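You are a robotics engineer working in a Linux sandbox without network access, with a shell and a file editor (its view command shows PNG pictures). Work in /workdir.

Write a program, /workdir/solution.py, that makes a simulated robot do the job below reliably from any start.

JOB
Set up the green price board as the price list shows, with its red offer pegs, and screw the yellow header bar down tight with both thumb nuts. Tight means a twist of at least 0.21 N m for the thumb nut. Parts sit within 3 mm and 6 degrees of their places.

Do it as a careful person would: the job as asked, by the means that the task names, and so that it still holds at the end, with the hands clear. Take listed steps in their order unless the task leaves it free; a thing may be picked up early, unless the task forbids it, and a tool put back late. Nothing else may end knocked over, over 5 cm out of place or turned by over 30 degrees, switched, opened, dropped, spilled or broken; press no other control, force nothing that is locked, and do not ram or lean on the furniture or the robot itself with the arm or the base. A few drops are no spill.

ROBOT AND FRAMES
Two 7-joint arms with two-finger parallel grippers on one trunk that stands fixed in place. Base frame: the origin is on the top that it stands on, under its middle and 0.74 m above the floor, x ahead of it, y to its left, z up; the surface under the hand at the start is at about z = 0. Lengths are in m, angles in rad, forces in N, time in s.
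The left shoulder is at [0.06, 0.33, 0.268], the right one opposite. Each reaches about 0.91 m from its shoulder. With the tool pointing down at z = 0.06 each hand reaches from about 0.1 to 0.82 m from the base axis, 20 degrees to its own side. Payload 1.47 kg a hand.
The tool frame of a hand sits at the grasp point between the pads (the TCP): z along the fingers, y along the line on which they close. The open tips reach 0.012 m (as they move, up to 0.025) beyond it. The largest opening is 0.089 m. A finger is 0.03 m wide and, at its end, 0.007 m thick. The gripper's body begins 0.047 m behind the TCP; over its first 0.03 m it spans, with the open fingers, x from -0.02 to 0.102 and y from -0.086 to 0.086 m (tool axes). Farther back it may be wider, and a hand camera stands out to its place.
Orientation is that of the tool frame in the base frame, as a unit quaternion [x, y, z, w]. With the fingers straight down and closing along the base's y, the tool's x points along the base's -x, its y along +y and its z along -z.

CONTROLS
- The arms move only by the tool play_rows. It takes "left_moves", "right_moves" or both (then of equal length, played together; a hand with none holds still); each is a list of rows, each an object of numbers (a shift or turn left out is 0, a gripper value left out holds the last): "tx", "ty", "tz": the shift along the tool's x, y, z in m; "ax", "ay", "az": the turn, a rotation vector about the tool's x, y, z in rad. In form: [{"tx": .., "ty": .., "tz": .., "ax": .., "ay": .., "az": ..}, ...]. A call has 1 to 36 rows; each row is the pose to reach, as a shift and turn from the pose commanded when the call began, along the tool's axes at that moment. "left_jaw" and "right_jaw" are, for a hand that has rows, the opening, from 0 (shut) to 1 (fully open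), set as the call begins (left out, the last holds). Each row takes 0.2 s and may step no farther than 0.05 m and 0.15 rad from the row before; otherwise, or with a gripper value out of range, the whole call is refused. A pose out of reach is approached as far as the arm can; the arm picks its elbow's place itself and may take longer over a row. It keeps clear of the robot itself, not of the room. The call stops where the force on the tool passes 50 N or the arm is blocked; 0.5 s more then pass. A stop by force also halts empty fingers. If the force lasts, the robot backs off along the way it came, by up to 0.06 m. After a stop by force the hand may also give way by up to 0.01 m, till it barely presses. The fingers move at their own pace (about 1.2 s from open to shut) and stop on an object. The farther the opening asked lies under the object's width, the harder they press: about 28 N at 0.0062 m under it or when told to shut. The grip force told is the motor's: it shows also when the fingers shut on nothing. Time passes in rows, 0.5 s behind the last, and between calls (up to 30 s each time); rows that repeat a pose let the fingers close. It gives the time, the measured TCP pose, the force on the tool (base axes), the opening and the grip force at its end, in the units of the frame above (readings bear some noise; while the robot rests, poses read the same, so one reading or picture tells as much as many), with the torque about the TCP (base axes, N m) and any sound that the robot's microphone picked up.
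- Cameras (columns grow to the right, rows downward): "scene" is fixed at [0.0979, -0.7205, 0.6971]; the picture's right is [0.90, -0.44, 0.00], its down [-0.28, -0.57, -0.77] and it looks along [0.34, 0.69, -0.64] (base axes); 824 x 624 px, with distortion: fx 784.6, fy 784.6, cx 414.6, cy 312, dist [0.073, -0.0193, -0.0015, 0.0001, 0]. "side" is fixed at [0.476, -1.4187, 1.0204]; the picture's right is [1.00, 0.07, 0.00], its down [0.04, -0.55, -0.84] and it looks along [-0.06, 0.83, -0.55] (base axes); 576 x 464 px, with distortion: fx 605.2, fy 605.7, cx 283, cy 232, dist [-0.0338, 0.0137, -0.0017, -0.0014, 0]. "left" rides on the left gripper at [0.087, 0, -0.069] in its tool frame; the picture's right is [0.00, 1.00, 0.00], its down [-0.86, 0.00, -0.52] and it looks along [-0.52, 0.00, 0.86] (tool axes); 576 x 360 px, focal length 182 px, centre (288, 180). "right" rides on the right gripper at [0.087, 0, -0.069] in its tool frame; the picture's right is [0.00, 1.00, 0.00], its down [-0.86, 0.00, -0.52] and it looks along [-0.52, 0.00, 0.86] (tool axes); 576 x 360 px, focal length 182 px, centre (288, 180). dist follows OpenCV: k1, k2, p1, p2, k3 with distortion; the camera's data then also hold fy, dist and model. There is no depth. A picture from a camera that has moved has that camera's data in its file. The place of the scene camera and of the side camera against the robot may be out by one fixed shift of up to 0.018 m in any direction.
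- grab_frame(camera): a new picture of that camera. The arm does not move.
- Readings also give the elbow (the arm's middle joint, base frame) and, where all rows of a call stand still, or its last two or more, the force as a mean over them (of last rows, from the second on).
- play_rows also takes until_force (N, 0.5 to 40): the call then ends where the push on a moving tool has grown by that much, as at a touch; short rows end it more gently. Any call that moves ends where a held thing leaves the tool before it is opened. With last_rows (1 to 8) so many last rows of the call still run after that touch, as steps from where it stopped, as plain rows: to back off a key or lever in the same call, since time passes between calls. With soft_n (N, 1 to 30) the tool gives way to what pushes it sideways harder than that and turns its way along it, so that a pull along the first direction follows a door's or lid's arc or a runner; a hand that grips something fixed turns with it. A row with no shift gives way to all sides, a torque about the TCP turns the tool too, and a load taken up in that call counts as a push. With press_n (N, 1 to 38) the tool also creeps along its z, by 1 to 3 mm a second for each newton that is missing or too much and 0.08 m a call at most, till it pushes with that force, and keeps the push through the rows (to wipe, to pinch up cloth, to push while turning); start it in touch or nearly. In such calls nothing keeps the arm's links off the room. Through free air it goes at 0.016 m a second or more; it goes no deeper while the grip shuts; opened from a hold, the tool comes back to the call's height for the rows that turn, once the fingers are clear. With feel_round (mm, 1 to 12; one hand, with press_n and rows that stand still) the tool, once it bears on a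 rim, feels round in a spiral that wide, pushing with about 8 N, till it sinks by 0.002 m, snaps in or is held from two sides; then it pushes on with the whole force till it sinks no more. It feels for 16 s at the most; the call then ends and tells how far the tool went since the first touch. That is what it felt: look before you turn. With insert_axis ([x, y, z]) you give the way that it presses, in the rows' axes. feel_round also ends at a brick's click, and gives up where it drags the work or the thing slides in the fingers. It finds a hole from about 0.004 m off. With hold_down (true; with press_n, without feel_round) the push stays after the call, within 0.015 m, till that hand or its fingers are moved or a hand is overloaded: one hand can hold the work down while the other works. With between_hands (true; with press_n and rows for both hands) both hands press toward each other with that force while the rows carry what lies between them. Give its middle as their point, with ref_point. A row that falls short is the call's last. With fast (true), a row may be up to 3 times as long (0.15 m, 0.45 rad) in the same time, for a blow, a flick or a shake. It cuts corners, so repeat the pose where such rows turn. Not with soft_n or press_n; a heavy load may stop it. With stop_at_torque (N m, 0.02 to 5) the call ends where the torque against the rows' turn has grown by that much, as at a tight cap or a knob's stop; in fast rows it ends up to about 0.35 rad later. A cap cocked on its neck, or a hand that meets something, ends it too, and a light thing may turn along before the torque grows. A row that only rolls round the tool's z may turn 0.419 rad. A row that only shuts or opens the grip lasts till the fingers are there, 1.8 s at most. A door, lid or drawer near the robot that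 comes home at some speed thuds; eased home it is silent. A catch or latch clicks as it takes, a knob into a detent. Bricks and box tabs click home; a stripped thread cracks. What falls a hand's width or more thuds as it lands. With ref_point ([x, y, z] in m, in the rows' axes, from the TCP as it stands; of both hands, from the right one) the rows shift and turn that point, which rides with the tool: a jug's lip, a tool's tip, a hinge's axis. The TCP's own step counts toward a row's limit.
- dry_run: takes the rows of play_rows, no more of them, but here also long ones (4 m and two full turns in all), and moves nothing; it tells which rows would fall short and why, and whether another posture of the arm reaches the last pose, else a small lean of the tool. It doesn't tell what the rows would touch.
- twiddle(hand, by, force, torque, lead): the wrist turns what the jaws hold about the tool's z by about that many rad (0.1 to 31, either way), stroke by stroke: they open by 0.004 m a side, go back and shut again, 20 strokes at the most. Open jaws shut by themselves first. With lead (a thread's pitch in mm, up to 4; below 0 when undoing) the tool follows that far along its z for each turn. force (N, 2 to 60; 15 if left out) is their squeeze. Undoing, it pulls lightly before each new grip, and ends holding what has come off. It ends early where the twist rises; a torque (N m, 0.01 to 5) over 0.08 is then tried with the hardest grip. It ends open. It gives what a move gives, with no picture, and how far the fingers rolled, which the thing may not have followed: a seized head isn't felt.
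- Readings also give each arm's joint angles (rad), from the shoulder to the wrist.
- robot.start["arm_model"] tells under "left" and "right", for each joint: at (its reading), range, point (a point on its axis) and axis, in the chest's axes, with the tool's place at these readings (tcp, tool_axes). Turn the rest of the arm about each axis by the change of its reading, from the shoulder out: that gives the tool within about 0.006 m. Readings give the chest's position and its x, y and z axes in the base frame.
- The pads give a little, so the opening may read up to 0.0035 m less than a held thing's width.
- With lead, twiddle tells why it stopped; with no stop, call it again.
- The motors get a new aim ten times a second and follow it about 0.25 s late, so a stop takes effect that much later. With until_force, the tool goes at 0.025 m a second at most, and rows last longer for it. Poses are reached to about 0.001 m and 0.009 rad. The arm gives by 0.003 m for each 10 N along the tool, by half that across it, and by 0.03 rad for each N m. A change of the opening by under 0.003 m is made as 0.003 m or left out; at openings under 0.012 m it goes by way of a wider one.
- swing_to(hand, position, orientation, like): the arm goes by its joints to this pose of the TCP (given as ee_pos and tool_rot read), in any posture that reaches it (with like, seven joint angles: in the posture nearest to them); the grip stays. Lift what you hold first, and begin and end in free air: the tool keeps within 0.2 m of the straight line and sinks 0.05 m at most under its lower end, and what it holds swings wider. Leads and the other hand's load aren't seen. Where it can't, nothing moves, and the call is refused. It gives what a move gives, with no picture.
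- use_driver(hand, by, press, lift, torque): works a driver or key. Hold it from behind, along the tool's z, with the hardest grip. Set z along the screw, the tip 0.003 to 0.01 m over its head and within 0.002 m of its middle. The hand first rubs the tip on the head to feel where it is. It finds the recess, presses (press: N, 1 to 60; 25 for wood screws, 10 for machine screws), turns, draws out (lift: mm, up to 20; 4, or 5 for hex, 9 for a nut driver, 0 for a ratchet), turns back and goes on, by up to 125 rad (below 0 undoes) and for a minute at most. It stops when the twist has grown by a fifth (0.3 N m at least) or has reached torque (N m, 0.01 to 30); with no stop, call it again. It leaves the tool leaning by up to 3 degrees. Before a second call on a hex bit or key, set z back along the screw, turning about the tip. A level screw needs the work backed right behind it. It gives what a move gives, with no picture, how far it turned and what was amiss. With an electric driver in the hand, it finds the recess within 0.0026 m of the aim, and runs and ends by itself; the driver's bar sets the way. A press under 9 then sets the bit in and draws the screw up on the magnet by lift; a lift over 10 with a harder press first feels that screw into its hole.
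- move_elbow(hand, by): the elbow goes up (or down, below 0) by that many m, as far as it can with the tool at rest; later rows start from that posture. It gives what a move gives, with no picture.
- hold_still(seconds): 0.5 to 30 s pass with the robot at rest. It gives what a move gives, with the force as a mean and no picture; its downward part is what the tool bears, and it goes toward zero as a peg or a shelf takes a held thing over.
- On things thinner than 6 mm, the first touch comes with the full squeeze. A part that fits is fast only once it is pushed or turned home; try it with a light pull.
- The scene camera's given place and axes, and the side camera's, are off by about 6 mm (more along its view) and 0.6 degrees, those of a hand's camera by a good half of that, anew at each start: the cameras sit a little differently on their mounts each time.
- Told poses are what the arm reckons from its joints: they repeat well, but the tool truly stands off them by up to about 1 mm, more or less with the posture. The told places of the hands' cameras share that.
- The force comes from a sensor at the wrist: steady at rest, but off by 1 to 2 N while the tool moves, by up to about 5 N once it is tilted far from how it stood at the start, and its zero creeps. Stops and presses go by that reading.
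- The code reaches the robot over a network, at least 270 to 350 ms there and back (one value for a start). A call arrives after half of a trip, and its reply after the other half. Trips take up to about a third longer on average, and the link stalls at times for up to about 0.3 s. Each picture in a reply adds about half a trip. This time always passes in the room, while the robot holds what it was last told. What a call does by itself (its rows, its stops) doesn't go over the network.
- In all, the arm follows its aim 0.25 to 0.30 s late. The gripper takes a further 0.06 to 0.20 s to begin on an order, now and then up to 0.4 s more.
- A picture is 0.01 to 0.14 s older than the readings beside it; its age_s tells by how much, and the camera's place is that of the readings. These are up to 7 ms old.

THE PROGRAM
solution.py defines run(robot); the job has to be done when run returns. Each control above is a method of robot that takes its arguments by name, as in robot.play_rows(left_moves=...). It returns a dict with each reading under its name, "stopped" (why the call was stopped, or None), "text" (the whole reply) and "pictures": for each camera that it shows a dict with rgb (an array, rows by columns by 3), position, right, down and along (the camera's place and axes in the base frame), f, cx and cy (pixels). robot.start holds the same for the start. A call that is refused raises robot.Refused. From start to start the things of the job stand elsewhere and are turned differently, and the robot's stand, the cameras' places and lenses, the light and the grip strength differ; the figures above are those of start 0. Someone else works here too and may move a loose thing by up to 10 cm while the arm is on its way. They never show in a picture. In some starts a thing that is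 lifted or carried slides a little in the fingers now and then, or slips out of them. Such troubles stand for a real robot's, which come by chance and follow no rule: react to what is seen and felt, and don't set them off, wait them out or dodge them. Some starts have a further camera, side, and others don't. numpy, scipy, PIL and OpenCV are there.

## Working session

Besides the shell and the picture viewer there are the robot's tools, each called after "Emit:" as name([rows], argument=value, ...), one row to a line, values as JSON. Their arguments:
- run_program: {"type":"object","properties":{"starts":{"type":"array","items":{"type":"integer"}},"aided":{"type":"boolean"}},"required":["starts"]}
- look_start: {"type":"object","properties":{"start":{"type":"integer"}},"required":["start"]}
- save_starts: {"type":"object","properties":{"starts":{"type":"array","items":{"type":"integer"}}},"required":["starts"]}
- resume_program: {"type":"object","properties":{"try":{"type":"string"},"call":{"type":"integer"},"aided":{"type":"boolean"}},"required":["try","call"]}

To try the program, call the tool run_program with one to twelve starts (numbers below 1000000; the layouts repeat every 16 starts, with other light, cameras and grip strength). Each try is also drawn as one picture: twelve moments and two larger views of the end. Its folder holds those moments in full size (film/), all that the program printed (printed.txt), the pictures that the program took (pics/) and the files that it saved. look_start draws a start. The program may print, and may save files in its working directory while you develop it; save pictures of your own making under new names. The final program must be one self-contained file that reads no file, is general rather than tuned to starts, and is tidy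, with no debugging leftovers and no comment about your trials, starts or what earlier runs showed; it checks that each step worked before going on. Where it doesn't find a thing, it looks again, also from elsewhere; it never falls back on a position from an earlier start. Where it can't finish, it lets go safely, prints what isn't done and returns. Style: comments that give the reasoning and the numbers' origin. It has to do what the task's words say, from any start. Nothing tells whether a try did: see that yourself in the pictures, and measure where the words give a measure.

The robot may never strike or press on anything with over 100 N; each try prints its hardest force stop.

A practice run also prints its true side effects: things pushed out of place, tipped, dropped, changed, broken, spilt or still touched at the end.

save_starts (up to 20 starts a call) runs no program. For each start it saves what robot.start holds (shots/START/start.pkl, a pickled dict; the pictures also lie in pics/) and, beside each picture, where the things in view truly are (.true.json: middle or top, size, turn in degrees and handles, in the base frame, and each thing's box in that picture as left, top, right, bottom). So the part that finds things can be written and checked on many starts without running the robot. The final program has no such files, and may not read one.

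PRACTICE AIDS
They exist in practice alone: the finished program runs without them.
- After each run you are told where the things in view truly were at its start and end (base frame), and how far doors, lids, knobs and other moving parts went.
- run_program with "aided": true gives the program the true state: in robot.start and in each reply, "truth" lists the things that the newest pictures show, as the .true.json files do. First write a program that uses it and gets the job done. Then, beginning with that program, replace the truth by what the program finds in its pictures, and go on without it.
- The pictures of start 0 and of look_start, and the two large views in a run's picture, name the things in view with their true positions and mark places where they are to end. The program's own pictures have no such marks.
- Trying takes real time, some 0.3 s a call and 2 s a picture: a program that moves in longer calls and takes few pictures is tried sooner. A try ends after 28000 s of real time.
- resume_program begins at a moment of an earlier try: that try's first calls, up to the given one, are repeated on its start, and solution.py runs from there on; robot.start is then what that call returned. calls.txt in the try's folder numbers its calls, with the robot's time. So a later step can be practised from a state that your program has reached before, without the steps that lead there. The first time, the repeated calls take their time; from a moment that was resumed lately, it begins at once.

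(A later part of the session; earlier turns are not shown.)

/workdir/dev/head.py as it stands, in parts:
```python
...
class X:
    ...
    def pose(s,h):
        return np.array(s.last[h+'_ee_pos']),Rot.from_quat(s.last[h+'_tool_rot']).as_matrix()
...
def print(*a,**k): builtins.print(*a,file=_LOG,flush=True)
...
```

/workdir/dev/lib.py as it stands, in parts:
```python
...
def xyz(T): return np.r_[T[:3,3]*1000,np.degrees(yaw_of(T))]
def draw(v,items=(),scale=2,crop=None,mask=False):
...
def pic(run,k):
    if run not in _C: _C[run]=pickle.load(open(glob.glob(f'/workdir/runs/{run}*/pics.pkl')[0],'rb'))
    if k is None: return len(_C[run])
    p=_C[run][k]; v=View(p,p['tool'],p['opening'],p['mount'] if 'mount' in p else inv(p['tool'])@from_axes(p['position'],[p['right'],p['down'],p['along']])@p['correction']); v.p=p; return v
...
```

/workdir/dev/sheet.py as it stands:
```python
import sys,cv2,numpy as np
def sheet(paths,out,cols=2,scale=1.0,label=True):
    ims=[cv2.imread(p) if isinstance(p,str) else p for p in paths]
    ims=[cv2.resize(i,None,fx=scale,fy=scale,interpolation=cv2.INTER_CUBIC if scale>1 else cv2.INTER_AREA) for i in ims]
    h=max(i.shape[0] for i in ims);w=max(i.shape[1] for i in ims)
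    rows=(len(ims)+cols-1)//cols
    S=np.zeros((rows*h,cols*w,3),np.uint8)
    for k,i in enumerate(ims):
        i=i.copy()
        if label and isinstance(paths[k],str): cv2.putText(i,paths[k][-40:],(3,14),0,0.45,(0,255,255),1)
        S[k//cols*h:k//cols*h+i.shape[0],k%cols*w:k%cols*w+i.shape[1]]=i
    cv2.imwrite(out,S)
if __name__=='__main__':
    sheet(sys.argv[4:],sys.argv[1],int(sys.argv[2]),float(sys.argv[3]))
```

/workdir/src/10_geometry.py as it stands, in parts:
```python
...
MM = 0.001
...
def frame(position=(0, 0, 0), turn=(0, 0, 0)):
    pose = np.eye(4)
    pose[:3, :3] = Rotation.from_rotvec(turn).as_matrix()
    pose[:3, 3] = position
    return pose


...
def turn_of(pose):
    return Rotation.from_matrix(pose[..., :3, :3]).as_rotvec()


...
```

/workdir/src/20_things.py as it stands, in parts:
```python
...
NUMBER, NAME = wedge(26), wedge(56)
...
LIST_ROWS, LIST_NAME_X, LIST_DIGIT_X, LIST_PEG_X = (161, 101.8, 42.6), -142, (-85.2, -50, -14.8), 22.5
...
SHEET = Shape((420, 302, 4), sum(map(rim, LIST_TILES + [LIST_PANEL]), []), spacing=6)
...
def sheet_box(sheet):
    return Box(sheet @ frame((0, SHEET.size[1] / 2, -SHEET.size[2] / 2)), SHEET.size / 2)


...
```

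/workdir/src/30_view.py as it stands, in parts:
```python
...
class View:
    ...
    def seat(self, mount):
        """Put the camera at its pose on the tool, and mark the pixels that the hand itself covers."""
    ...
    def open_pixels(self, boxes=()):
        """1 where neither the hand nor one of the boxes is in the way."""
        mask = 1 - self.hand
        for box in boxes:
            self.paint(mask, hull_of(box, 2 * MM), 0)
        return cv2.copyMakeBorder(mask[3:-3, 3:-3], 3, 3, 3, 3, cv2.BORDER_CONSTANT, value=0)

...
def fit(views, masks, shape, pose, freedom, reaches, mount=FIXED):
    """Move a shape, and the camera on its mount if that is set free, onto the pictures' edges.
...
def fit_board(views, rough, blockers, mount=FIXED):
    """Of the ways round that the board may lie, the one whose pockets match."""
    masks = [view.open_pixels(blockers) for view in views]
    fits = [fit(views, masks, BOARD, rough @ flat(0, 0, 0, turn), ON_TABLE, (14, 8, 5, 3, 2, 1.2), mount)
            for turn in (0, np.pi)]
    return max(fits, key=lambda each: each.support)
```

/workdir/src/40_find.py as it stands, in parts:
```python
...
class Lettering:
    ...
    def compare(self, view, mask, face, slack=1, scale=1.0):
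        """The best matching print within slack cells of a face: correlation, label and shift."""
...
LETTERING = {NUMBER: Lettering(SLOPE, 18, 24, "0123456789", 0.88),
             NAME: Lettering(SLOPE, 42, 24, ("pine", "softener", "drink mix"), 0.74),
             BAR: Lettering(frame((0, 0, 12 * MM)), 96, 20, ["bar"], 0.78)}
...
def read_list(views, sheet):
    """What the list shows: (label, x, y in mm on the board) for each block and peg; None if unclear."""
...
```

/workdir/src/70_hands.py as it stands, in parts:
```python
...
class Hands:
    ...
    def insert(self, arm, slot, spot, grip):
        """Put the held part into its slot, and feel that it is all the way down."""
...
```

```bash
cd /workdir && cat src/80_job* dev/tail.py dev/lib.py dev/v.py
```

```text
# --------------------------------------------------------------------------------------
# The job
# --------------------------------------------------------------------------------------

# A place to fill: spot is the part's pose in the board's frame, entry the height at which its
# foot meets the rim or the stud's tip, slack how far above the spot it may come to rest.
Slot = namedtuple("Slot", "label shape spot entry slack")

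# With a slot, target is the part's pose on the board; without, a place on the table to regrip it.
Plan = namedtuple("Plan", "cost arm thing grip slot target")


def slots_for(wanted):
    """The list's four steps, in their order."""
    blocks, pegs = [], []
    for label, x, y in wanted:
        shape = PEG if label == "peg" else NUMBER if label.isdigit() else NAME
        slot = Slot(label, shape, flat(x * MM, y * MM, POCKET_FLOOR), BOARD_TOP, 1.5 * MM)
        (pegs if shape is PEG else blocks).append(slot)
    bar = Slot("bar", BAR, flat(0, STUDS[0][1] * MM, BOARD_TOP), STUD_TOP, 2 * MM)
    # A nut slides 7.5 mm down its stud before the thread takes.
    nuts = [Slot("nut", NUT, flat(x * MM, y * MM, STUD_TOP - 7.5 * MM), STUD_TOP, 3 * MM) for x, y in STUDS]
    return [blocks, pegs, [bar], nuts]


class Job(Hands):
    def __init__(self, robot):
        super().__init__(robot)
        self.steps = None
        self.searched = []  # where the camera has been
        self.focus = None   # where a missing part was last seen
        self.failures = []  # arms and tool poses that did not work out

    # ---- Getting to know the table

    def get_ready(self):
        """Rise above all things, unwind the wrists and clear the view."""
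        for arm in self.arms:
            x, y, _ = arm.aim[:3, 3]
            unwind = 0.7 * arm.roll_sense() * np.sign(arm.joints()[6])
            arm.move(tool_pose(x - 0.03, y, 0.35, yaw_of(arm.aim) + unwind))
            arm.raise_elbow()
            self.park(arm)

    def overview(self, x):
        """Pictures from above the height of the price list, looking to both sides."""
        views = {}
        for arm in self.arms:
            poses = [tool_pose(x, arm.sign * y, 0.31, arm.sign * yaw)
                     for y, yaw in ((0.28, -np.pi / 2), (0, -np.pi / 2), (0.25, np.pi / 2))]
            views[arm] = list(filter(None, (self.look_from(arm, [pose]) for pose in poses)))
        return views

    def calibrate(self, arm):
        """Find how the camera sits on its mount, from pictures taken all round the board.

        Opposite headings tell the camera's shift from the board's place, and standpoints
        18 cm apart tell its turn from the board's.
        """
        x, y, _ = self.room.board[:3, 3]
        views = []
        for k, bearing in enumerate(np.arange(6) * np.pi / 3):
            views.append(self.look_from(arm, [
                tool_pose(x + 0.09 * np.cos(bearing), y + 0.09 * np.sin(bearing), z, bearing + turn)
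                for z in ((0.13, 0.17)[k % 2], 0.22) for turn in (np.pi / 2, -np.pi / 2)]))
        views = list(filter(None, views))
        found = fit_board(views, self.room.board, [sheet_box(self.room.sheet)], (0.004,) * 6)
        log("calibrate", arm.side, len(views), xyz(found.pose), "%.2f" % found.support, found.correction[:3, 3] * 1000, turn_of(found.correction) * 1000)  #DBG
        if len(views) < 3 or found.support < 0.75:
            raise BoardLost("the board could not be measured")
        self.room.board = found.pose
        arm.mount = arm.mount @ found.correction
        return views

    def survey(self, x):
        """Find the board and the price list, calibrate both cameras, and read the list."""
        room, views = self.room, self.overview(x)
        high = sum(views.values(), [])
        board = find_board(high)
        sheet = None if board is None else find_sheet(high, board)
        if sheet is None:
            raise Trouble("the board or the price list was not found")
        room.board, room.sheet = board, sheet
        for view in high:
            room.carve(view)
        for arm in self.arms[::-1]:
            views[arm] += self.calibrate(arm)
            for view in views[arm]:
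                view.seat(arm.mount)
        views = sum(views.values(), [])
        room.sheet = fit(views, [view.open_pixels() for view in views], SHEET, sheet,
                         (0.01, 0.01, 0.002, 0.01, 0.05, 0.05), (4, 4, 3, 2, 1.2)).pose
        for view in views:
            room.note(view)
            self.searched.append(view.eye)
        wanted = read_list(views, room.sheet)
        log("list", wanted and [w[0] for w in wanted], xyz(room.sheet), sorted(t.label for t in room.loose))  #DBG
        if wanted is None:
            raise Trouble("the price list could not be read")
        self.steps, self.focus = slots_for(wanted), room.board[:3, 3]

    def search(self):
        """Look from one more place, near the focus but away from the earlier ones. False if none is left."""
        places = box_corners(np.arange(0.16, 0.7, 0.08), np.arange(-0.56, 0.6, 0.08), [0.2])
        fresh = length(places[:, None, :2] - np.reshape(self.searched + [(9, 9, 9)], (-1, 3))[:, :2]).min(1)
        merit = np.minimum(fresh, 0.16) - 0.25 * length(places - self.focus)
        for index in np.argsort(-merit):
            if fresh[index] > 0.1:
                spot = places[index]
                self.searched.append(spot)
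                arm = min(self.arms, key=lambda each: length(each.base - spot[:2]) - 0.15 * (each is self.active))
                home = np.arctan2(*(self.room.board[:2, 3] - spot[:2])[::-1])
                view = self.look_from(arm, [tool_pose(*spot, home + turn) for turn in (np.pi, 1.6, -1.6, 0)])
                if view is not None:
                    self.room.note(view)
                    log("search", arm.side, spot * 1000, sorted(t.label for t in self.room.loose))  #DBG
                    return True
        return False

    # ---- Choosing who takes what, and how

    def price(self, arm, pose, grip, ignore=None):
        """What speaks against working at a pose: infinite if it is not to be done."""
        room, crowding = self.room.judge(arm, np.array([clear_of(pose), pose]), grip.width + SPARE, ignore=ignore)
        if room < 0:
            return np.inf
        failures = sum(arm is other and gap(pose, failed) < (0.01, 0) and gap(pose, failed)[1] < 0.2
                       for other, failed in self.failures)
        return (30 * crowding + 0.004 / (0.002 + room) + 0.3 * abs(arm.inverse(pose[None])[0][0, 6])
                + 3 * (1 + pose[2, 2]) + (0, 4, np.inf)[min(failures, 2)])

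    def placing_plans(self, thing, slot):
        """Ways to take a part that stands upright straight to its slot."""
        turns = [0.0] if slot.shape in LETTERING else np.arange(12) * np.pi / 6
        for arm in self.arms:
            takes = [(self.price(arm, thing.pose @ grip.pose, grip, thing), grip) for grip in placing_grips(slot.shape)]
            for cost, grip in sorted(takes, key=lambda each: each[0])[:2]:
                for spot in (slot.spot @ flat(0, 0, 0, turn) for turn in turns if cost < np.inf):
                    yield Plan(cost + self.price(arm, self.room.board @ spot @ grip.pose, grip), arm, thing, grip, slot, spot)

    def shifting_plans(self, thing):
        """Ways to move a part to a free place, upright or at least more so than it lies."""
        spots = list(itertools.islice(self.room.free_spots(), 3))
        for rest, arm in itertools.product(rests(thing.shape), self.arms):
            if rest[2, 2] > min(0.9, thing.pose[2, 2] + 0.3):
                takes = [(self.price(arm, thing.pose @ grip.pose, grip, thing), grip) for grip in shifting_grips(thing, rest)]
                for cost, grip in sorted(takes, key=lambda each: each[0])[:4]:
                    for (rank, spot), turn in itertools.product(enumerate(spots), np.arange(8) * np.pi / 4):
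                        target = flat(*spot, turn) @ rest
                        if cost < np.inf:
                            yield Plan(cost + self.price(arm, target @ grip.pose, grip) + rank + 20 * (1 - rest[2, 2]),
                                       arm, thing, grip, None, target)

    def choose(self, slots):
        pairs = [(thing, slot) for slot in slots for thing in self.room.loose if thing.label == slot.label]
        for plans in ((self.placing_plans(thing, slot) for thing, slot in pairs if thing.pose[2, 2] > 0.99),
                      (self.shifting_plans(thing) for thing, _ in pairs)):
            plans = [plan for plan in itertools.chain(*plans) if plan.cost < np.inf]
            if plans:
                return min(plans, key=lambda plan: plan.cost + (plan.arm is not self.active))

    # ---- The steps

    def in_place(self, view, thing):
        pose, mask = self.room.board @ thing.pose, view.open_pixels([sheet_box(self.room.sheet)])
        if thing.shape in LETTERING:
            lettering = LETTERING[thing.shape]
            score, label, shift = lettering.compare(view, mask, pose @ lettering.face, 3)
            log("  in place", thing.label, label, "%.2f" % score, shift * 1000)  #DBG
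            return label == thing.label and score > lettering.least - 0.08 and length(shift) < 2 * MM
        found = examine(view, mask, thing.shape, pose)
        log("  in place", thing.label, found and (xyz(inv(pose) @ found.pose), "%.2f" % found.score))  #DBG
        return found is not None and gap(found.pose, pose)[0] < 2 * MM

    def take(self, plan):
        """Pick the plan's part up; False if a close look shows that it has been moved."""
        arm, grasp = plan.arm, plan.thing.pose @ plan.grip.pose
        self.use(arm)
        self.failures.append((arm, grasp))
        if not self.go(arm, clear_of(grasp), plan.grip.width + SPARE):
            raise Trouble(f"no way to the {plan.thing.label}")
        thing = self.look_closely(arm, plan.thing)
        if thing is None:
            self.searched, self.focus = [], grasp[:3, 3]
        else:
            self.pick(arm, thing, plan.grip)
        self.failures.pop()
        return thing is not None

    def carry_out(self, plan, slots):
        arm, slot = plan.arm, plan.slot
        log("plan", plan.thing.label, arm.side, xyz(plan.thing.pose), "grip", xyz(plan.grip.pose), "%.2f" % plan.grip.pose[2, 2], "to", xyz(plan.target), "%.1f" % plan.cost, "t", arm.reading["clock"], "" if slot else "SHIFT")  #DBG
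        if not self.take(plan):
            return
        self.failures.append((arm, (self.room.board if slot else np.eye(4)) @ plan.target @ plan.grip.pose))
        if slot is None:
            self.set_down(arm, plan.target)
        else:
            self.insert(arm, slot, plan.target, plan.grip)
            thing = Thing(slot.label, slot.shape, slot.spot)
            if slot.shape is NUT:
                self.screw_down(arm)
                thing.pose = lifted(slot.spot, NUT_SEAT - slot.spot[2, 3])
            self.let_go(arm)
            self.room.mounted.append(thing)
            slots[:] = [each for each in slots if each is not slot]
            view = self.look(arm)
            self.refit_board(arm, view)
            if not self.in_place(view, thing):
                log("  NOT IN PLACE")  #DBG
        self.failures.pop()

    def recover(self, trouble):
        """Get the hand empty and into free air."""
        arm = self.active
        log("TROUBLE", type(trouble).__name__, trouble, xyz(arm.measured()))  #DBG
        if isinstance(trouble, Slipped):
            arm.held = None
            self.searched, self.focus = [], arm.aim[:3, 3]
        if arm.held is None and arm.aim[2, 3] < 0.09:
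            arm.set_opening(max(arm.read("opening") + 0.006, 0.036))
        arm.move(lifted(arm.aim, max(0.0, 0.11 - arm.aim[2, 3])))
        self.look(arm)  #DBG
        if arm.held is not None:
            self.set_down(arm, flat(*next(self.room.free_spots()), yaw_of(arm.aim @ arm.held.pose)))

    def fill(self, slots):
        troubles = 0
        while slots:
            try:
                plan = self.choose(slots)
                if plan is not None:
                    self.carry_out(plan, slots)
                elif not self.search():
                    break
            except Trouble as trouble:
                troubles += 1
                self.recover(trouble)
                if troubles > 5:
                    raise
        if slots:
            raise Trouble("a part was not found or could not be taken")

    def do(self):
        self.get_ready()
        self.survey(0.36)
        for slots in self.steps:
            self.fill(slots)
        self.use(None)


def run(robot):
    Job(robot).do()


import pickle as _pickle, time as _time, traceback as _tb
np.set_printoptions(suppress=True, linewidth=200, precision=1)
DEBUG = None
_LOG = open('log.txt', 'w'); _PICS = []
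def log(*a): print(*a, file=_LOG, flush=True)
def xyz(T): return str(np.r_[T[:3, 3] * 1000, np.degrees(yaw_of(T))].round(1).tolist())
def keep(job, arm, view):
    _PICS.append(dict(cam=arm.side, tool=view.tool, opening=view.opening, mount=arm.mount, board=job.room.board, sheet=job.room.sheet,
                      held=arm.held and (arm.held.label, arm.held.pose), tag='', mounted=[(t.label, t.pose) for t in job.room.mounted], loose=[(t.label, t.pose) for t in job.room.loose], rgb=view.rgb.astype(np.uint8), f=view.focal, cx=view.centre[0]+.5, cy=view.centre[1]+.5))
    _LOG.write('#%d' % (len(_PICS) - 1))
_run = run
def run(robot):
    t = _time.time()
    try: _run(robot)
    except Exception: log(_tb.format_exc()); print('EXC', _tb.format_exc()[-300:])
    finally:
        log('real %.0f cpu %.0f' % (_time.time() - t, _time.process_time())); _pickle.dump(_PICS, open('pics.pkl', 'wb'))
import sys,glob,pickle,time,json; sys.path.insert(0,'/workdir/dev')
from sheet import sheet as contact
DEBUG=False
def log(*a): print(*a)
def keep(*a): pass
exec(compile(''.join(open(f).read() for f in sorted(glob.glob('/workdir/src/[0-8]*.py'))),'sol','exec'))
np.set_printoptions(suppress=True,linewidth=200,precision=2)
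def load(run):
    P=pickle.load(open(f'/workdir/runs/{run}/pics.pkl','rb')); vs=[]; T={}
    for p in P:
        if p['cam'] not in('left','right'): continue
        if 'tool' not in p:
            r=p['read'];h=p['cam']; p['tool']=frame(r[h+'_ee_pos'],Rotation.from_quat(r[h+'_tool_rot']).as_rotvec()); p['opening']=r[h+'_opening']
        v=View(p,p['tool'],p['opening'],inv(p['tool'])@from_axes(p['position'],[p['right'],p['down'],p['along']])); v.correct=lambda C,v=v,m=inv(v.tool)@v.camera:v.seat(m@C); v.side=p['cam']; v.tag=p['tag']; vs.append(v)
        for t in p.get('truth') or []: T[(t['name'],tuple(t['centre']))]=t
    return vs,list(T.values())
def xyz(T): return np.r_[T[:3,3]*1000,np.degrees(yaw_of(T))]
def draw(v,items=(),scale=2,crop=None,mask=False):
    im=cv2.cvtColor(np.clip(v.rgb,0,255).astype(np.uint8),cv2.COLOR_RGB2BGR)
    if mask: im[cv2.morphologyEx(v.hand,cv2.MORPH_GRADIENT,np.ones((2,2),np.uint8))>0]=(0,255,0)
    im=cv2.resize(im,None,fx=scale,fy=scale,interpolation=cv2.INTER_CUBIC)
    for sh,T,*lab in items:
        P=place(T,sh.points[sh.showing(place(inv(T),v.eye))]); uv=((v.project(P)+.5)*scale-.5)
        for u in uv: cv2.circle(im,tuple((u*16).astype(int)),12,(255,0,255),-1,cv2.LINE_AA,4)
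        if lab: cv2.putText(im,lab[0],tuple(uv.min(0).astype(int)),0,0.5,(0,255,255),1)
    if crop is not None:
        c=((v.project(crop[0])+.5)*scale).astype(int); r=crop[1]; im=cv2.copyMakeBorder(im,r,r,r,r,0)[max(c[1],0):c[1]+2*r,max(c[0],0):c[0]+2*r]
    return im
def setup(run,verbose=False):
    import os
    vs,T=load(run); hi=[v for v in vs if v.tag=='high']; t=time.time(); cf=f'/workdir/runs/{run}/setup.pkl'
    if os.path.exists(cf) and not verbose:
        C,sh,B=pickle.load(open(cf,'rb'))
        for v in vs: v.correct(C[v.side])
        return vs,T,sh,B
    B=find_board(hi); t1=time.time(); sh=find_sheet(hi,B); t2=time.time(); C={}
    if verbose: print(run,'sheet',xyz(sh),'board',xyz(B),[(t['centre'],t['yaw']) for t in T if 'board' in t['name']],'%.1f %.1f'%(t1-t,t2-t1))
    for h in('left','right'):
        f=fit_board([v for v in vs if v.side==h and v.tag in('board','side')],B,[sheet_box(sh)],(0.002,)*3+(0.002,)*3); C[h]=f.correction
        for v in vs:
            if v.side==h: v.correct(f.correction)
        if verbose: print('  ',h,xyz(f.pose),'%.2f'%f.support,f.count,f.correction[:3,3]*1000,turn_of(f.correction)*1000)
    g=fit(hi,[v.open_pixels() for v in hi],SHEET,sh,(.01,.01,.01,.02,.05,.05),(4,4,3,2,1.2))
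    if verbose: print('   sheet',xyz(g.pose),np.degrees(np.arccos(g.pose[2,2])),'%.2f'%g.support,g.count,'%.1f'%(time.time()-t2))
    pickle.dump((C,g.pose,f.pose),open(cf,'wb'))
    return vs,T,g.pose,f.pose
RUNS=['017_start0','017_start1','017_start3','017_start10']
def truth(start):
    T={}
    for f in glob.glob(f'/workdir/shots/{start%16}/**/*.true.json',recursive=True):
        J=json.load(open(f)); J=J if isinstance(J,list) else J.get('things',J)
        for t in J: T[(t['name'],tuple(t['centre']))]=t
    return list(T.values())
def scatter(x,y,c,xr,yr,title='',size=(340,300)):
    im=np.full((size[1],size[0],3),255,np.uint8); f=lambda a,b:(int(30+(a-xr[0])/(xr[1]-xr[0])*(size[0]-40)),int(size[1]-20-(b-yr[0])/(yr[1]-yr[0])*(size[1]-35)))
    for a in np.linspace(*xr,6): cv2.line(im,f(a,yr[0]),f(a,yr[1]),(220,)*3); cv2.putText(im,'%.2g'%a,(f(a,yr[0])[0]-8,size[1]-5),0,.35,0)
    for b in np.linspace(*yr,6): cv2.line(im,f(xr[0],b),f(xr[1],b),(220,)*3); cv2.putText(im,'%.2g'%b,(2,f(xr[0],b)[1]+3),0,.35,0)
    for a,b,k in zip(x,y,c): cv2.circle(im,f(a,b),2,{'g':(0,160,0),'r':(0,0,255),'b':(255,80,0)}[k],-1)
    cv2.putText(im,title,(40,11),0,.45,0); return im
def shape_of(l): return {'peg':PEG,'nut':NUT,'bar':BAR}.get(l) or (NUMBER if l.isdigit() else NAME)
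_C={}
def pic(run,k):
    if run not in _C: _C[run]=pickle.load(open(glob.glob(f'/workdir/runs/{run}*/pics.pkl')[0],'rb'))
    if k is None: return len(_C[run])
    p=_C[run][k]; v=View(p,p['tool'],p['opening'],p['mount'] if 'mount' in p else inv(p['tool'])@from_axes(p['position'],[p['right'],p['down'],p['along']])@p['correction']); v.p=p; return v
class FakeRobot:
    Refused=RuntimeError
    def __init__(s,start): s.start=pickle.load(open(f'/workdir/shots/{start%16}/start.pkl','rb'))
def set_joints(arm,q):
    T=arm.forward(np.array([q]))[0][0]; arm.reading=dict(arm.reading); arm.aim=T
    arm.reading.update({arm.side+'_joint angles':list(q),arm.side+'_ee_pos':T[:3,3],arm.side+'_tool_rot':Rotation.from_matrix(T[:3,:3]).as_quat()})
def offline(run,k):
    J=Job(FakeRobot(int(glob.glob(f'/workdir/runs/{run}*')[0].split('start')[1]))); R=J.room; p=pic(run,k).p
    R.board,R.sheet=p['board'],p['sheet']; last={}
    for i in range(k+1): last[pic(run,i).p['cam']]=pic(run,i).p.get('mount')
    for i in range(k+1):
        v=pic(run,i)
        if last[v.p['cam']] is not None: v.seat(last[v.p['cam']])
        R.carve(v)
    R.loose=[Thing(l,shape_of(l),T,2,.2) for l,T in p['loose']]; R.mounted=[Thing(l,shape_of(l),T) for l,T in p['mounted']]
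    for a in J.arms: set_joints(a,a.inverse(tool_pose(0.23,a.sign*0.5,0.35,-a.sign*np.pi/4)[None])[0][0])
    return J
import sys; sys.path.insert(0,"/workdir/dev")
from lib import *
run=sys.argv[1]; ims=[]; o=[a for a in sys.argv[2:] if a[0].isalpha()]
for k in [int(a) for a in sys.argv[2:] if not a[0].isalpha()]:
    v=pic(run,k); p=v.p; it=[]
    if 'raw' not in o:
        if p['held']: it.append((shape_of(p['held'][0]),v.tool@p['held'][1]))
        if p['board'] is not None: it.append((BOARD,p['board']))
        it+=[(shape_of(l),T,l) for l,T in p['loose']]
    im=draw(v,it,3 if 'zoom' in o else 1 if 'small' in o else 1.5,mask='mask' in o)
    if 'zoom' in o: im=im[300:840,560:1170]
    im=np.ascontiguousarray(im); cv2.putText(im,str(k),(4,16),0,.6,(0,255,255),2); ims.append(im)
contact(ims,'/workdir/view/a.png',min(len(ims),3 if 'zoom' in o or 'small' in o else 2))
```

```bash
cd /workdir && cut -c1-230 runs/024_start40/log.txt | head -90; echo ------; cut -c1-250 runs/024_start21/log.txt | tail -20
```

```text
#0#1#2#3#4#5#6#7#8#9#10calibrate right 5 [286.9, 21.2, -0.0, 5.3] 0.99 [2.6 3.6 3.1] [ 1.5  1.4 -0.6]
#11#12#13#14#15calibrate left 5 [286.6, 21.6, 0.0, 4.8] 0.97 [ 1.7 -0.1  1.4] [ 0.7 -4.5 11.6]
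list ['pine', '1', '2', '0', 'peg', 'softener', '1', '7', '5', 'drink mix', '3', '4', '9', 'peg'] [476.2, 0.5, 1.0, -89.8] ['0', '1', '1', '2', '3', '4', '5', '6', '7', '8', '9', 'bar', 'drink mix', 'nut', 'nut', 'peg', 'peg', 'pi
plan 2 left [317.8, 354.4, -0.0, -59.4] grip [0.0, 0.0, 35.2, 180.0] -1.00 to [19.0, 22.0, 11.0, -0.0] 1.7 t 155.1 
#16  close look [('2', '[314.2, 353.6, 0.0, -58.9]', '1.95')]
  grip 0.03 [0.0, -0.3, 0.1, -0.0]
#17  board [0.6, 0.5, 0.0, 0.1] 0.94 508
  in hand [-0.8  0.1  0. ] 0.85 free [-2.  -0.4  1. ] [ 1.1 -0.8  0.6] 0.92
  press [-0.2, 0.5, 0.2, -0.1] [-3.6 -1.4 -5.9]
#18  board [-0.1, -0.5, 0.0, -0.1] 0.97 520
  in place 2 2 0.96 [0. 0. 0.]
plan 7 left [130.0, 45.1, -0.0, -100.5] grip [0.0, 0.0, 35.2, 180.0] -1.00 to [19.0, -30.0, 11.0, -0.0] 2.7 t 214.4 
#19  close look [('7', '[130.2, 44.8, -0.0, -101.0]', '1.92')]
  grip 0.03 [-0.8, 0.7, -0.7, 0.1]
#20  board [0.9, 0.2, 0.0, 0.1] 0.92 407
  in hand [1.4 0.6 0. ] 0.60 free [-2.1 -0.6  4.9] [ 0.8 -1.1  0.6] 0.93
  press [0.2, 0.9, -10.7, -0.1] [-0.2 -0.4 -4.3]
  stopped stopped in row 2 (left hand): it sank and bears again, or is held from two sides; the commanded pose is now the measured one
  feel [1.0, 0.7, -3.7, -1.6] [ 0.6  0.3 -1.5]
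  feel [0.2, 0.2, -3.5, -2.4] [ 2.8 -2.8 -8.1]
#21  board [-2.6, 1.2, 0.0, -0.2] 0.98 391
  in hand [1.8 0.5 0. ] 0.65 free [-1.1 -1.   3.8] [1.2 0.4 2.5] 0.86
  press [0.4, 0.4, -10.6, 0.3] [-0.3 -0.3 -4.7]
  stopped stopped in row 2 (left hand): it sank and bears again, or is held from two sides; the commanded pose is now the measured one
  feel [3.2, 1.2, -3.9, -2.2] [ 0.6 -0.6 -1.5]
  stopped stopped in row 2 (left hand): it sank and bears again, or is held from two sides; the commanded pose is now the measured one
  feel [1.4, 0.6, -3.7, -3.4] [-1.  -0.7 -0.8]
#22  board [-0.8, 0.3, 0.0, -0.0] 0.96 398
  in hand [-0.4 -0.4  0. ] 0.61 free [-5.4 -1.7  4.7] [ 0.8 -1.   3.1] 0.92
  press [1.2, 1.1, -10.5, -0.0] [ 0.3 -1.3 -6. ]
  stopped stopped in row 2 (left hand): it sank and bears again, or is held from two sides; the commanded pose is now the measured one
  feel [2.9, 0.9, -3.6, 0.1] [ 0.2 -0.4 -0.7]
  stopped stopped in row 2 (left hand): it sank and bears again, or is held from two sides; the commanded pose is now the measured one
  feel [-0.1, 0.6, -3.8, -0.7] [ 0.2 -0.9 -1.2]
#23  board [-1.8, 0.1, 0.0, -0.2] 0.94 398
  in hand [1.1 0.1 0. ] 0.63 free [-0.3 -0.9  1.9] [1.2 1.3 1.6] 0.81
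  press [0.8, 1.3, -10.7, 0.3] [ 0.1 -0.4 -4.5]
  stopped stopped in row 2 (left hand): it sank and bears again, or is held from two sides; the commanded pose is now the measured one
  feel [3.5, 1.0, -4.0, -0.2] [ 0.8 -0.2 -1.4]
  feel [3.0, 1.1, -3.8, 0.6] [-0.8 -1.  -7.5]
TROUBLE Trouble the 7 does not go into its place [301.1, -5.6, 71.2, -175.6]
#24  stopped stopped in row 7 (left hand): the held thing left the tool; the commanded pose is now the measured one
Traceback (most recent call last):
  File "solution.py", line 1526, in fill
    self.carry_out(plan, slots)
    ~~~~~~~~~~~~~~^^^^^^^^^^^^^
  File "solution.py", line 1492, in carry_out
    self.insert(arm, slot, plan.target, plan.grip)
    ~~~~~~~~~~~^^^^^^^^^^^^^^^^^^^^^^^^^^^^^^^^^^^
  File "solution.py", line 1227, in insert
    raise Trouble(f"the {slot.label} does not go into its place")
<run_path>.Trouble: the 7 does not go into its place

During handling of the above exception, another exception occurred:

Traceback (most recent call last):
  File "solution.py", line 1562, in run
    try: _run(robot)
         ~~~~^^^^^^^
  File "solution.py", line 1546, in run
    Job(robot).do()
    ~~~~~~~~~~~~~^^
  File "solution.py", line 1541, in do
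    self.fill(slots)
    ~~~~~~~~~^^^^^^^
  File "solution.py", line 1531, in fill
    self.recover(trouble)
    ~~~~~~~~~~~~^^^^^^^^^
  File "solution.py", line 1518, in recover
    self.set_down(arm, flat(*next(self.room.free_spots()), yaw_of(arm.aim @ arm.held.pose)))
    ~~~~~~~~~~~~~^^^^^^^^^^^^^^^^^^^^^^^^^^^^^^^^^^^^^^^^^^^^^^^^^^^^^^^^^^^^^^^^^^^^^^^^^^^
  File "solution.py", line 1237, in set_down
    if not self.go(arm, clear_of(goal)):
           ~~~~~~~^^^^^^^^^^^^^^^^^^^^^
  File "solution.py", line 1119, in go
    if not arm.follow(poses, opening=opening):
           ~~~~~~~~~~^^^^^^^^^^^^^^^^^^^^^^^^
  File "solution.py", line 853, in follow
    if not self.play(self.rows(part), part[-1], **options) or self.reading["stopped"]:
           ~~~~~~~~~^^^^^^^^^^^^^^^^^^^^^^^^^^^^^^^^^^^^^^
  File "solution.py", line 846, in play
    raise Slipped(f"the {self.held.label} slipped out of the fingers")
<run_path>.Slipped: the 7 slipped out of the fingers

real 281 cpu 48
------
#0#1#2#3#4#5#6#7#8#9calibrate right 4 [395.9, 4.7, 0.0, -89.1] 0.97 [ 0.9 -4.4 -1.1] [5.2 5.1 4.4]
#10#11#12#13calibrate left 4 [396.0, 4.1, 0.0, -89.4] 0.96 [1.6 3.8 8. ] [-1.5 -3.8  2.2]
list None [520.1, 5.5, 1.2, -90.1] ['0', '1', '1', '2', '3', '4', '5', '6', '7', '8', '9', 'bar', 'drink mix', 'nut', 'nut', 'peg', 'peg', 'pine', 'softener']
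Traceback (most recent call last):
  File "solution.py", line 1562, in run
    try: _run(robot)
         ~~~~^^^^^^^
  File "solution.py", line 1546, in run
    Job(robot).do()
    ~~~~~~~~~~~~~^^
  File "solution.py", line 1539, in do
    self.survey(0.36)
    ~~~~~~~~~~~^^^^^^
  File "solution.py", line 1392, in survey
    raise Trouble("the price list could not be read")
<run_path>.Trouble: the price list could not be read

real 128 cpu 31
```

```bash
cd /workdir && cat > dev/t_list.py <<'E'
import sys; sys.path.insert(0,'/workdir/dev')
from lib import *
run=sys.argv[1]; n=int(sys.argv[2]); vs=[pic(run,k) for k in range(n)]
last={v.p['cam']:v.p['mount'] for v in [pic(run,k) for k in range(pic(run,None))]}
print(xyz(vs[-1].p['sheet']))
sheet=vs[-1].p['sheet']
f=fit(vs,[v.open_pixels() for v in vs],SHEET,sheet,(0.01, 0.01, 0.002, 0.01, 0.05, 0.05), (4, 4, 3, 2, 1.2)); print(xyz(f.pose),f.support,f.count)
ims=[]
for k,v in enumerate(vs):
    m=v.open_pixels(); sc=[]
    for list_y in LIST_ROWS:
        for shape,list_x in zip((NAME,NUMBER,NUMBER,NUMBER),(LIST_NAME_X,)+LIST_DIGIT_X):
            s,l,_=LETTERING[shape].compare(v,m,f.pose@frame((list_x*MM,list_y*MM,0)),2,41.5/32.3); sc.append('%s%.2f'%((l or '-')[:1]+':',s))
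    print(k,v.p['cam'],xyz(v.tool),' '.join(sc))
    im=np.ascontiguousarray(draw(v,[(SHEET,f.pose)],1)); cv2.putText(im,str(k),(4,16),0,.6,(0,255,255),2); ims.append(im)
contact(ims[:6],'/workdir/view/a.png',3)
E
python dev/t_list.py 024_start21 14
```

```text
[524.     4.25   0.   -88.81]
[522.75   4.47   3.45 -90.28] 0.6411906677393403 2486
0 left [359.7  280.6  310.2  -90.16] p:0.76 1:0.90 -:0.00 -:0.00 s:0.74 -:0.00 -:0.00 -:0.00 d:0.73 3:0.80 -:0.00 -:0.00
1 left [360.2  -0.1 309.4 -90. ] -:0.00 1:0.93 2:0.93 0:0.94 -:0.00 1:0.95 7:0.97 5:0.94 d:0.75 3:0.93 4:0.97 9:0.94
2 left [359.7  250.1  309.9   89.92] p:0.23 -:0.00 -:0.00 -:0.00 s:0.34 -:0.00 -:0.00 -:0.00 s:0.31 -:0.00 -:0.00 -:0.00
3 right [ 359.6  -279.5   309.6    89.84] -:0.00 -:0.00 -:0.00 -:0.00 -:0.00 -:0.00 -:0.00 -:0.00 d:0.71 -:0.00 -:0.00 -:0.00
4 right [358.3   -0.1  309.8   90.32] p:0.72 1:0.97 2:0.95 0:0.96 s:0.70 1:0.98 7:0.98 5:0.96 d:0.68 3:0.95 4:0.97 9:0.96
5 right [ 360.   -249.6   310.7   -90.16] -:0.00 -:0.00 -:0.00 -:0.00 -:0.00 -:0.00 -:0.00 -:0.00 -:0.00 -:0.00 -:0.00 -:0.00
6 right [442.5   89.5  218.7  -30.02] -:0.00 9:0.05 1:0.26 1:0.37 -:0.00 9:-0.12 9:0.15 1:0.33 s:0.22 6:0.02 0:0.20 1:0.22
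7 right [ 352.5    88.6   130.5  -149.87] -:0.00 -:0.00 -:0.00 -:0.00 -:0.00 -:0.00 -:0.00 -:0.00 -:0.00 -:0.00 -:0.00 -:0.00
8 right [307.    10.8  170.2  -89.84] -:0.00 -:0.00 -:0.00 -:0.00 -:0.00 -:0.00 -:0.00 -:0.00 -:0.00 6:-0.01 0:0.20 0:0.17
9 right [352.4 -67.3 130.  -29.8] -:0.00 -:0.00 -:0.00 -:0.00 -:0.00 6:-0.14 -:0.00 -:0.00 s:0.32 6:0.04 0:0.20 -:0.00
10 left [ 351.4    83.5   130.1  -149.87] -:0.00 -:0.00 -:0.00 -:0.00 -:0.00 -:0.00 -:0.00 -:0.00 -:0.00 -:0.00 -:0.00 -:0.00
11 left [306.1    5.   170.   -90.16] -:0.00 -:0.00 -:0.00 -:0.00 -:0.00 -:0.00 -:0.00 -:0.00 -:0.00 3:0.91 4:0.91 9:0.92
12 left [351.3 -73.  129.5 -29.8] -:0.00 -:0.00 -:0.00 -:0.00 -:0.00 1:0.94 -:0.00 -:0.00 d:0.82 3:0.89 4:0.93 -:0.00
13 left [440.9  -72.7  170.1   30.27] -:0.00 -:0.00 -:0.00 -:0.00 -:0.00 1:0.77 3:0.57 1:0.34 -:0.00 3:0.73 4:0.49 1:0.30
```

View /workdir/view/a.png

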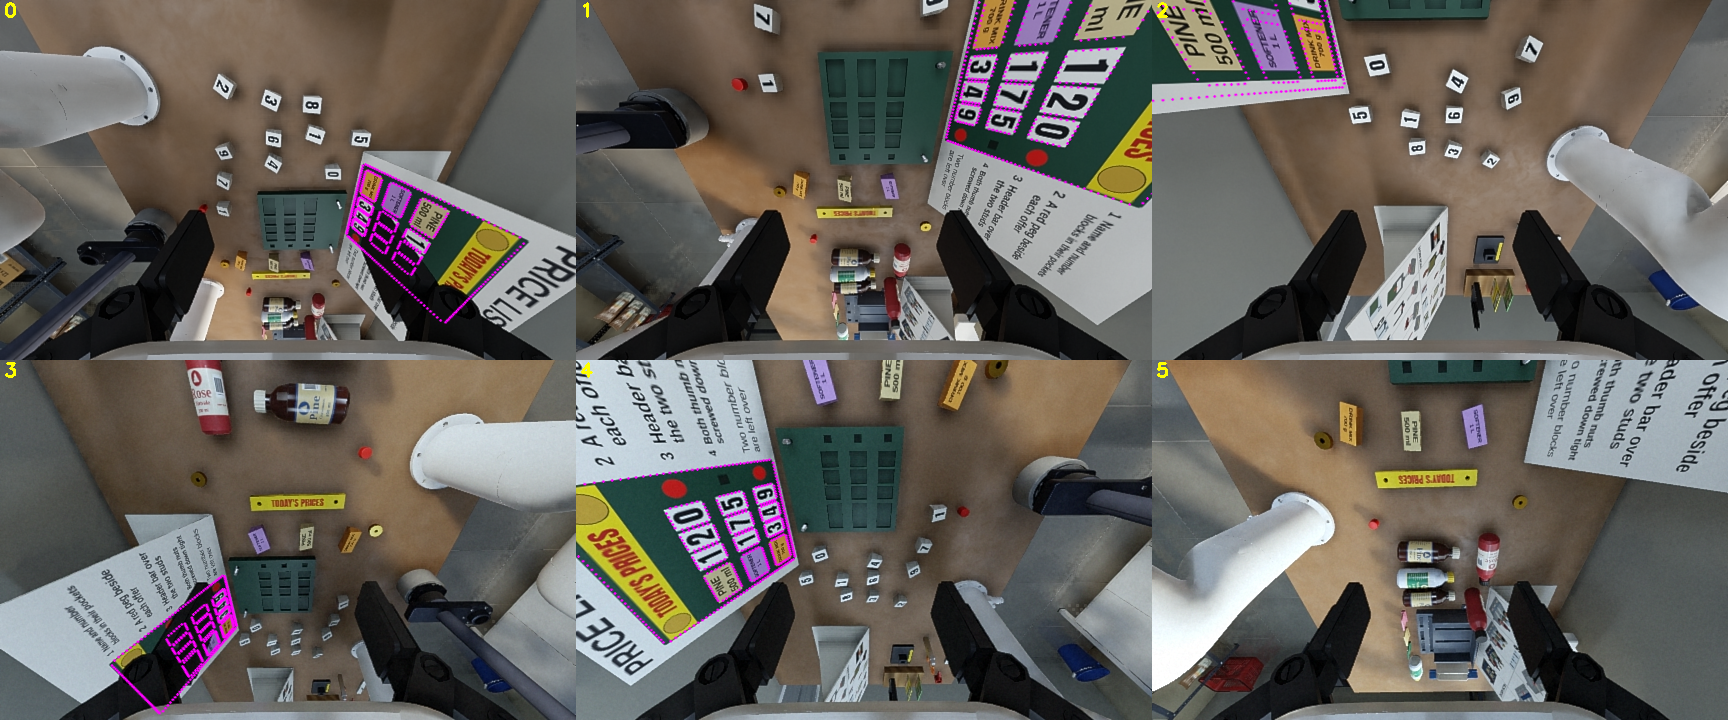

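```bash
cd /workdir && cat > dev/t_list.py <<'E'
import sys; sys.path.insert(0,'/workdir/dev')
from lib import *
run=sys.argv[1]; n=int(sys.argv[2]); vs=[pic(run,k) for k in range(n)]
sheet=vs[-1].p['sheet']; board=vs[-1].p['board']
for side in('right','left'):
    cal=[v for v in vs[6:] if v.p['cam']==side]
    f=fit_board(cal,board,[sheet_box(sheet)],(0.004,)*6); m=cal[0].p['mount']@f.correction; print(side,f.correction[:3,3]*1000,turn_of(f.correction)*1000,f.support)
    for v in vs:
        if v.p['cam']==side: v.seat(m)
f=fit(vs,[v.open_pixels() for v in vs],SHEET,sheet,(0.01, 0.01, 0.002, 0.01, 0.05, 0.05), (4, 4, 3, 2, 1.2)); print(xyz(f.pose),f.support,f.count,np.degrees(np.arccos(f.pose[2,2])))
ims=[]
for k,v in enumerate(vs):
    m=v.open_pixels(); sc=[]
    for list_y in LIST_ROWS:
        for shape,list_x in zip((NAME,NUMBER,NUMBER,NUMBER),(LIST_NAME_X,)+LIST_DIGIT_X):
            s,l,sh=LETTERING[shape].compare(v,m,f.pose@frame((list_x*MM,list_y*MM,0)),2,41.5/32.3); sc.append('%s%.2f'%((l or '-')[:1]+':',s)+('(%d,%d)'%tuple(np.round(sh[:2]/1.6/MM)) if s>.5 else ''))
    print(k,v.p['cam'],' '.join(sc))
    im=np.ascontiguousarray(draw(v,[(SHEET,f.pose)],1.5)); cv2.putText(im,str(k),(4,16),0,.6,(0,255,255),2); ims.append(im)
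print(read_list(vs,f.pose))
contact([ims[i] for i in (0,1,4,12)],'/workdir/view/a.png',2)
E
python dev/t_list.py 024_start21 14
```

```text
right [ 0.86 -4.4  -1.06] [5.19 5.1  4.36] 0.9726083401471791
left [1.58 3.79 7.95] [-1.54 -3.78  2.21] 0.964053702901689
[520.12   5.47   1.19 -90.11] 0.6639020537124802 2532 59.82445212721061
0 left p:0.19 -:0.00 -:0.00 -:0.00 s:0.37 -:0.00 -:0.00 -:0.00 d:0.34 -:0.00 -:0.00 -:0.00
1 left -:0.00 9:-0.06 1:0.18 1:0.37 -:0.00 9:-0.05 3:0.13 1:0.31 -:0.00 1:0.06 0:0.20 1:0.25
2 left p:0.19 -:0.00 -:0.00 -:0.00 s:0.37 -:0.00 -:0.00 -:0.00 s:0.36 -:0.00 -:0.00 -:0.00
3 right -:0.00 -:0.00 -:0.00 -:0.00 -:0.00 -:0.00 -:0.00 -:0.00 d:0.52(2,-1) -:0.00 -:0.00 -:0.00
4 right p:0.36 4:0.50(2,0) 1:0.39 1:0.37 s:0.43 4:0.44 3:0.42 1:0.35 d:0.40 2:0.31 4:0.31 1:0.31
5 right -:0.00 -:0.00 -:0.00 -:0.00 -:0.00 -:0.00 -:0.00 -:0.00 -:0.00 -:0.00 -:0.00 -:0.00
6 right -:0.00 4:0.68(2,0) 2:0.46 9:0.45 s:0.13 4:0.51(2,0) 3:0.48 5:0.45 d:0.33 2:0.42 4:0.40 9:0.39
7 right -:0.00 -:0.00 -:0.00 -:0.00 -:0.00 -:0.00 -:0.00 -:0.00 -:0.00 -:0.00 -:0.00 -:0.00
8 right -:0.00 -:0.00 -:0.00 -:0.00 -:0.00 -:0.00 -:0.00 -:0.00 -:0.00 2:0.44 4:0.41 9:0.37
9 right -:0.00 -:0.00 -:0.00 -:0.00 -:0.00 4:0.49 1:0.42 -:0.00 d:0.46 2:0.41 4:0.35 -:0.00
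10 left -:0.00 -:0.00 -:0.00 -:0.00 -:0.00 -:0.00 -:0.00 -:0.00 -:0.00 -:0.00 -:0.00 -:0.00
11 left -:0.00 -:0.00 -:0.00 -:0.00 -:0.00 -:0.00 -:0.00 -:0.00 -:0.00 1:0.06 0:0.20 1:0.29
12 left -:0.00 -:0.00 -:0.00 -:0.00 -:0.00 9:0.05 -:0.00 -:0.00 s:0.39 1:0.09 0:0.21 -:0.00
13 left -:0.00 -:0.00 -:0.00 -:0.00 s:0.61(2,0) 9:0.07 3:0.22 1:0.33 -:0.00 1:0.08 0:0.19 1:0.28
None
```

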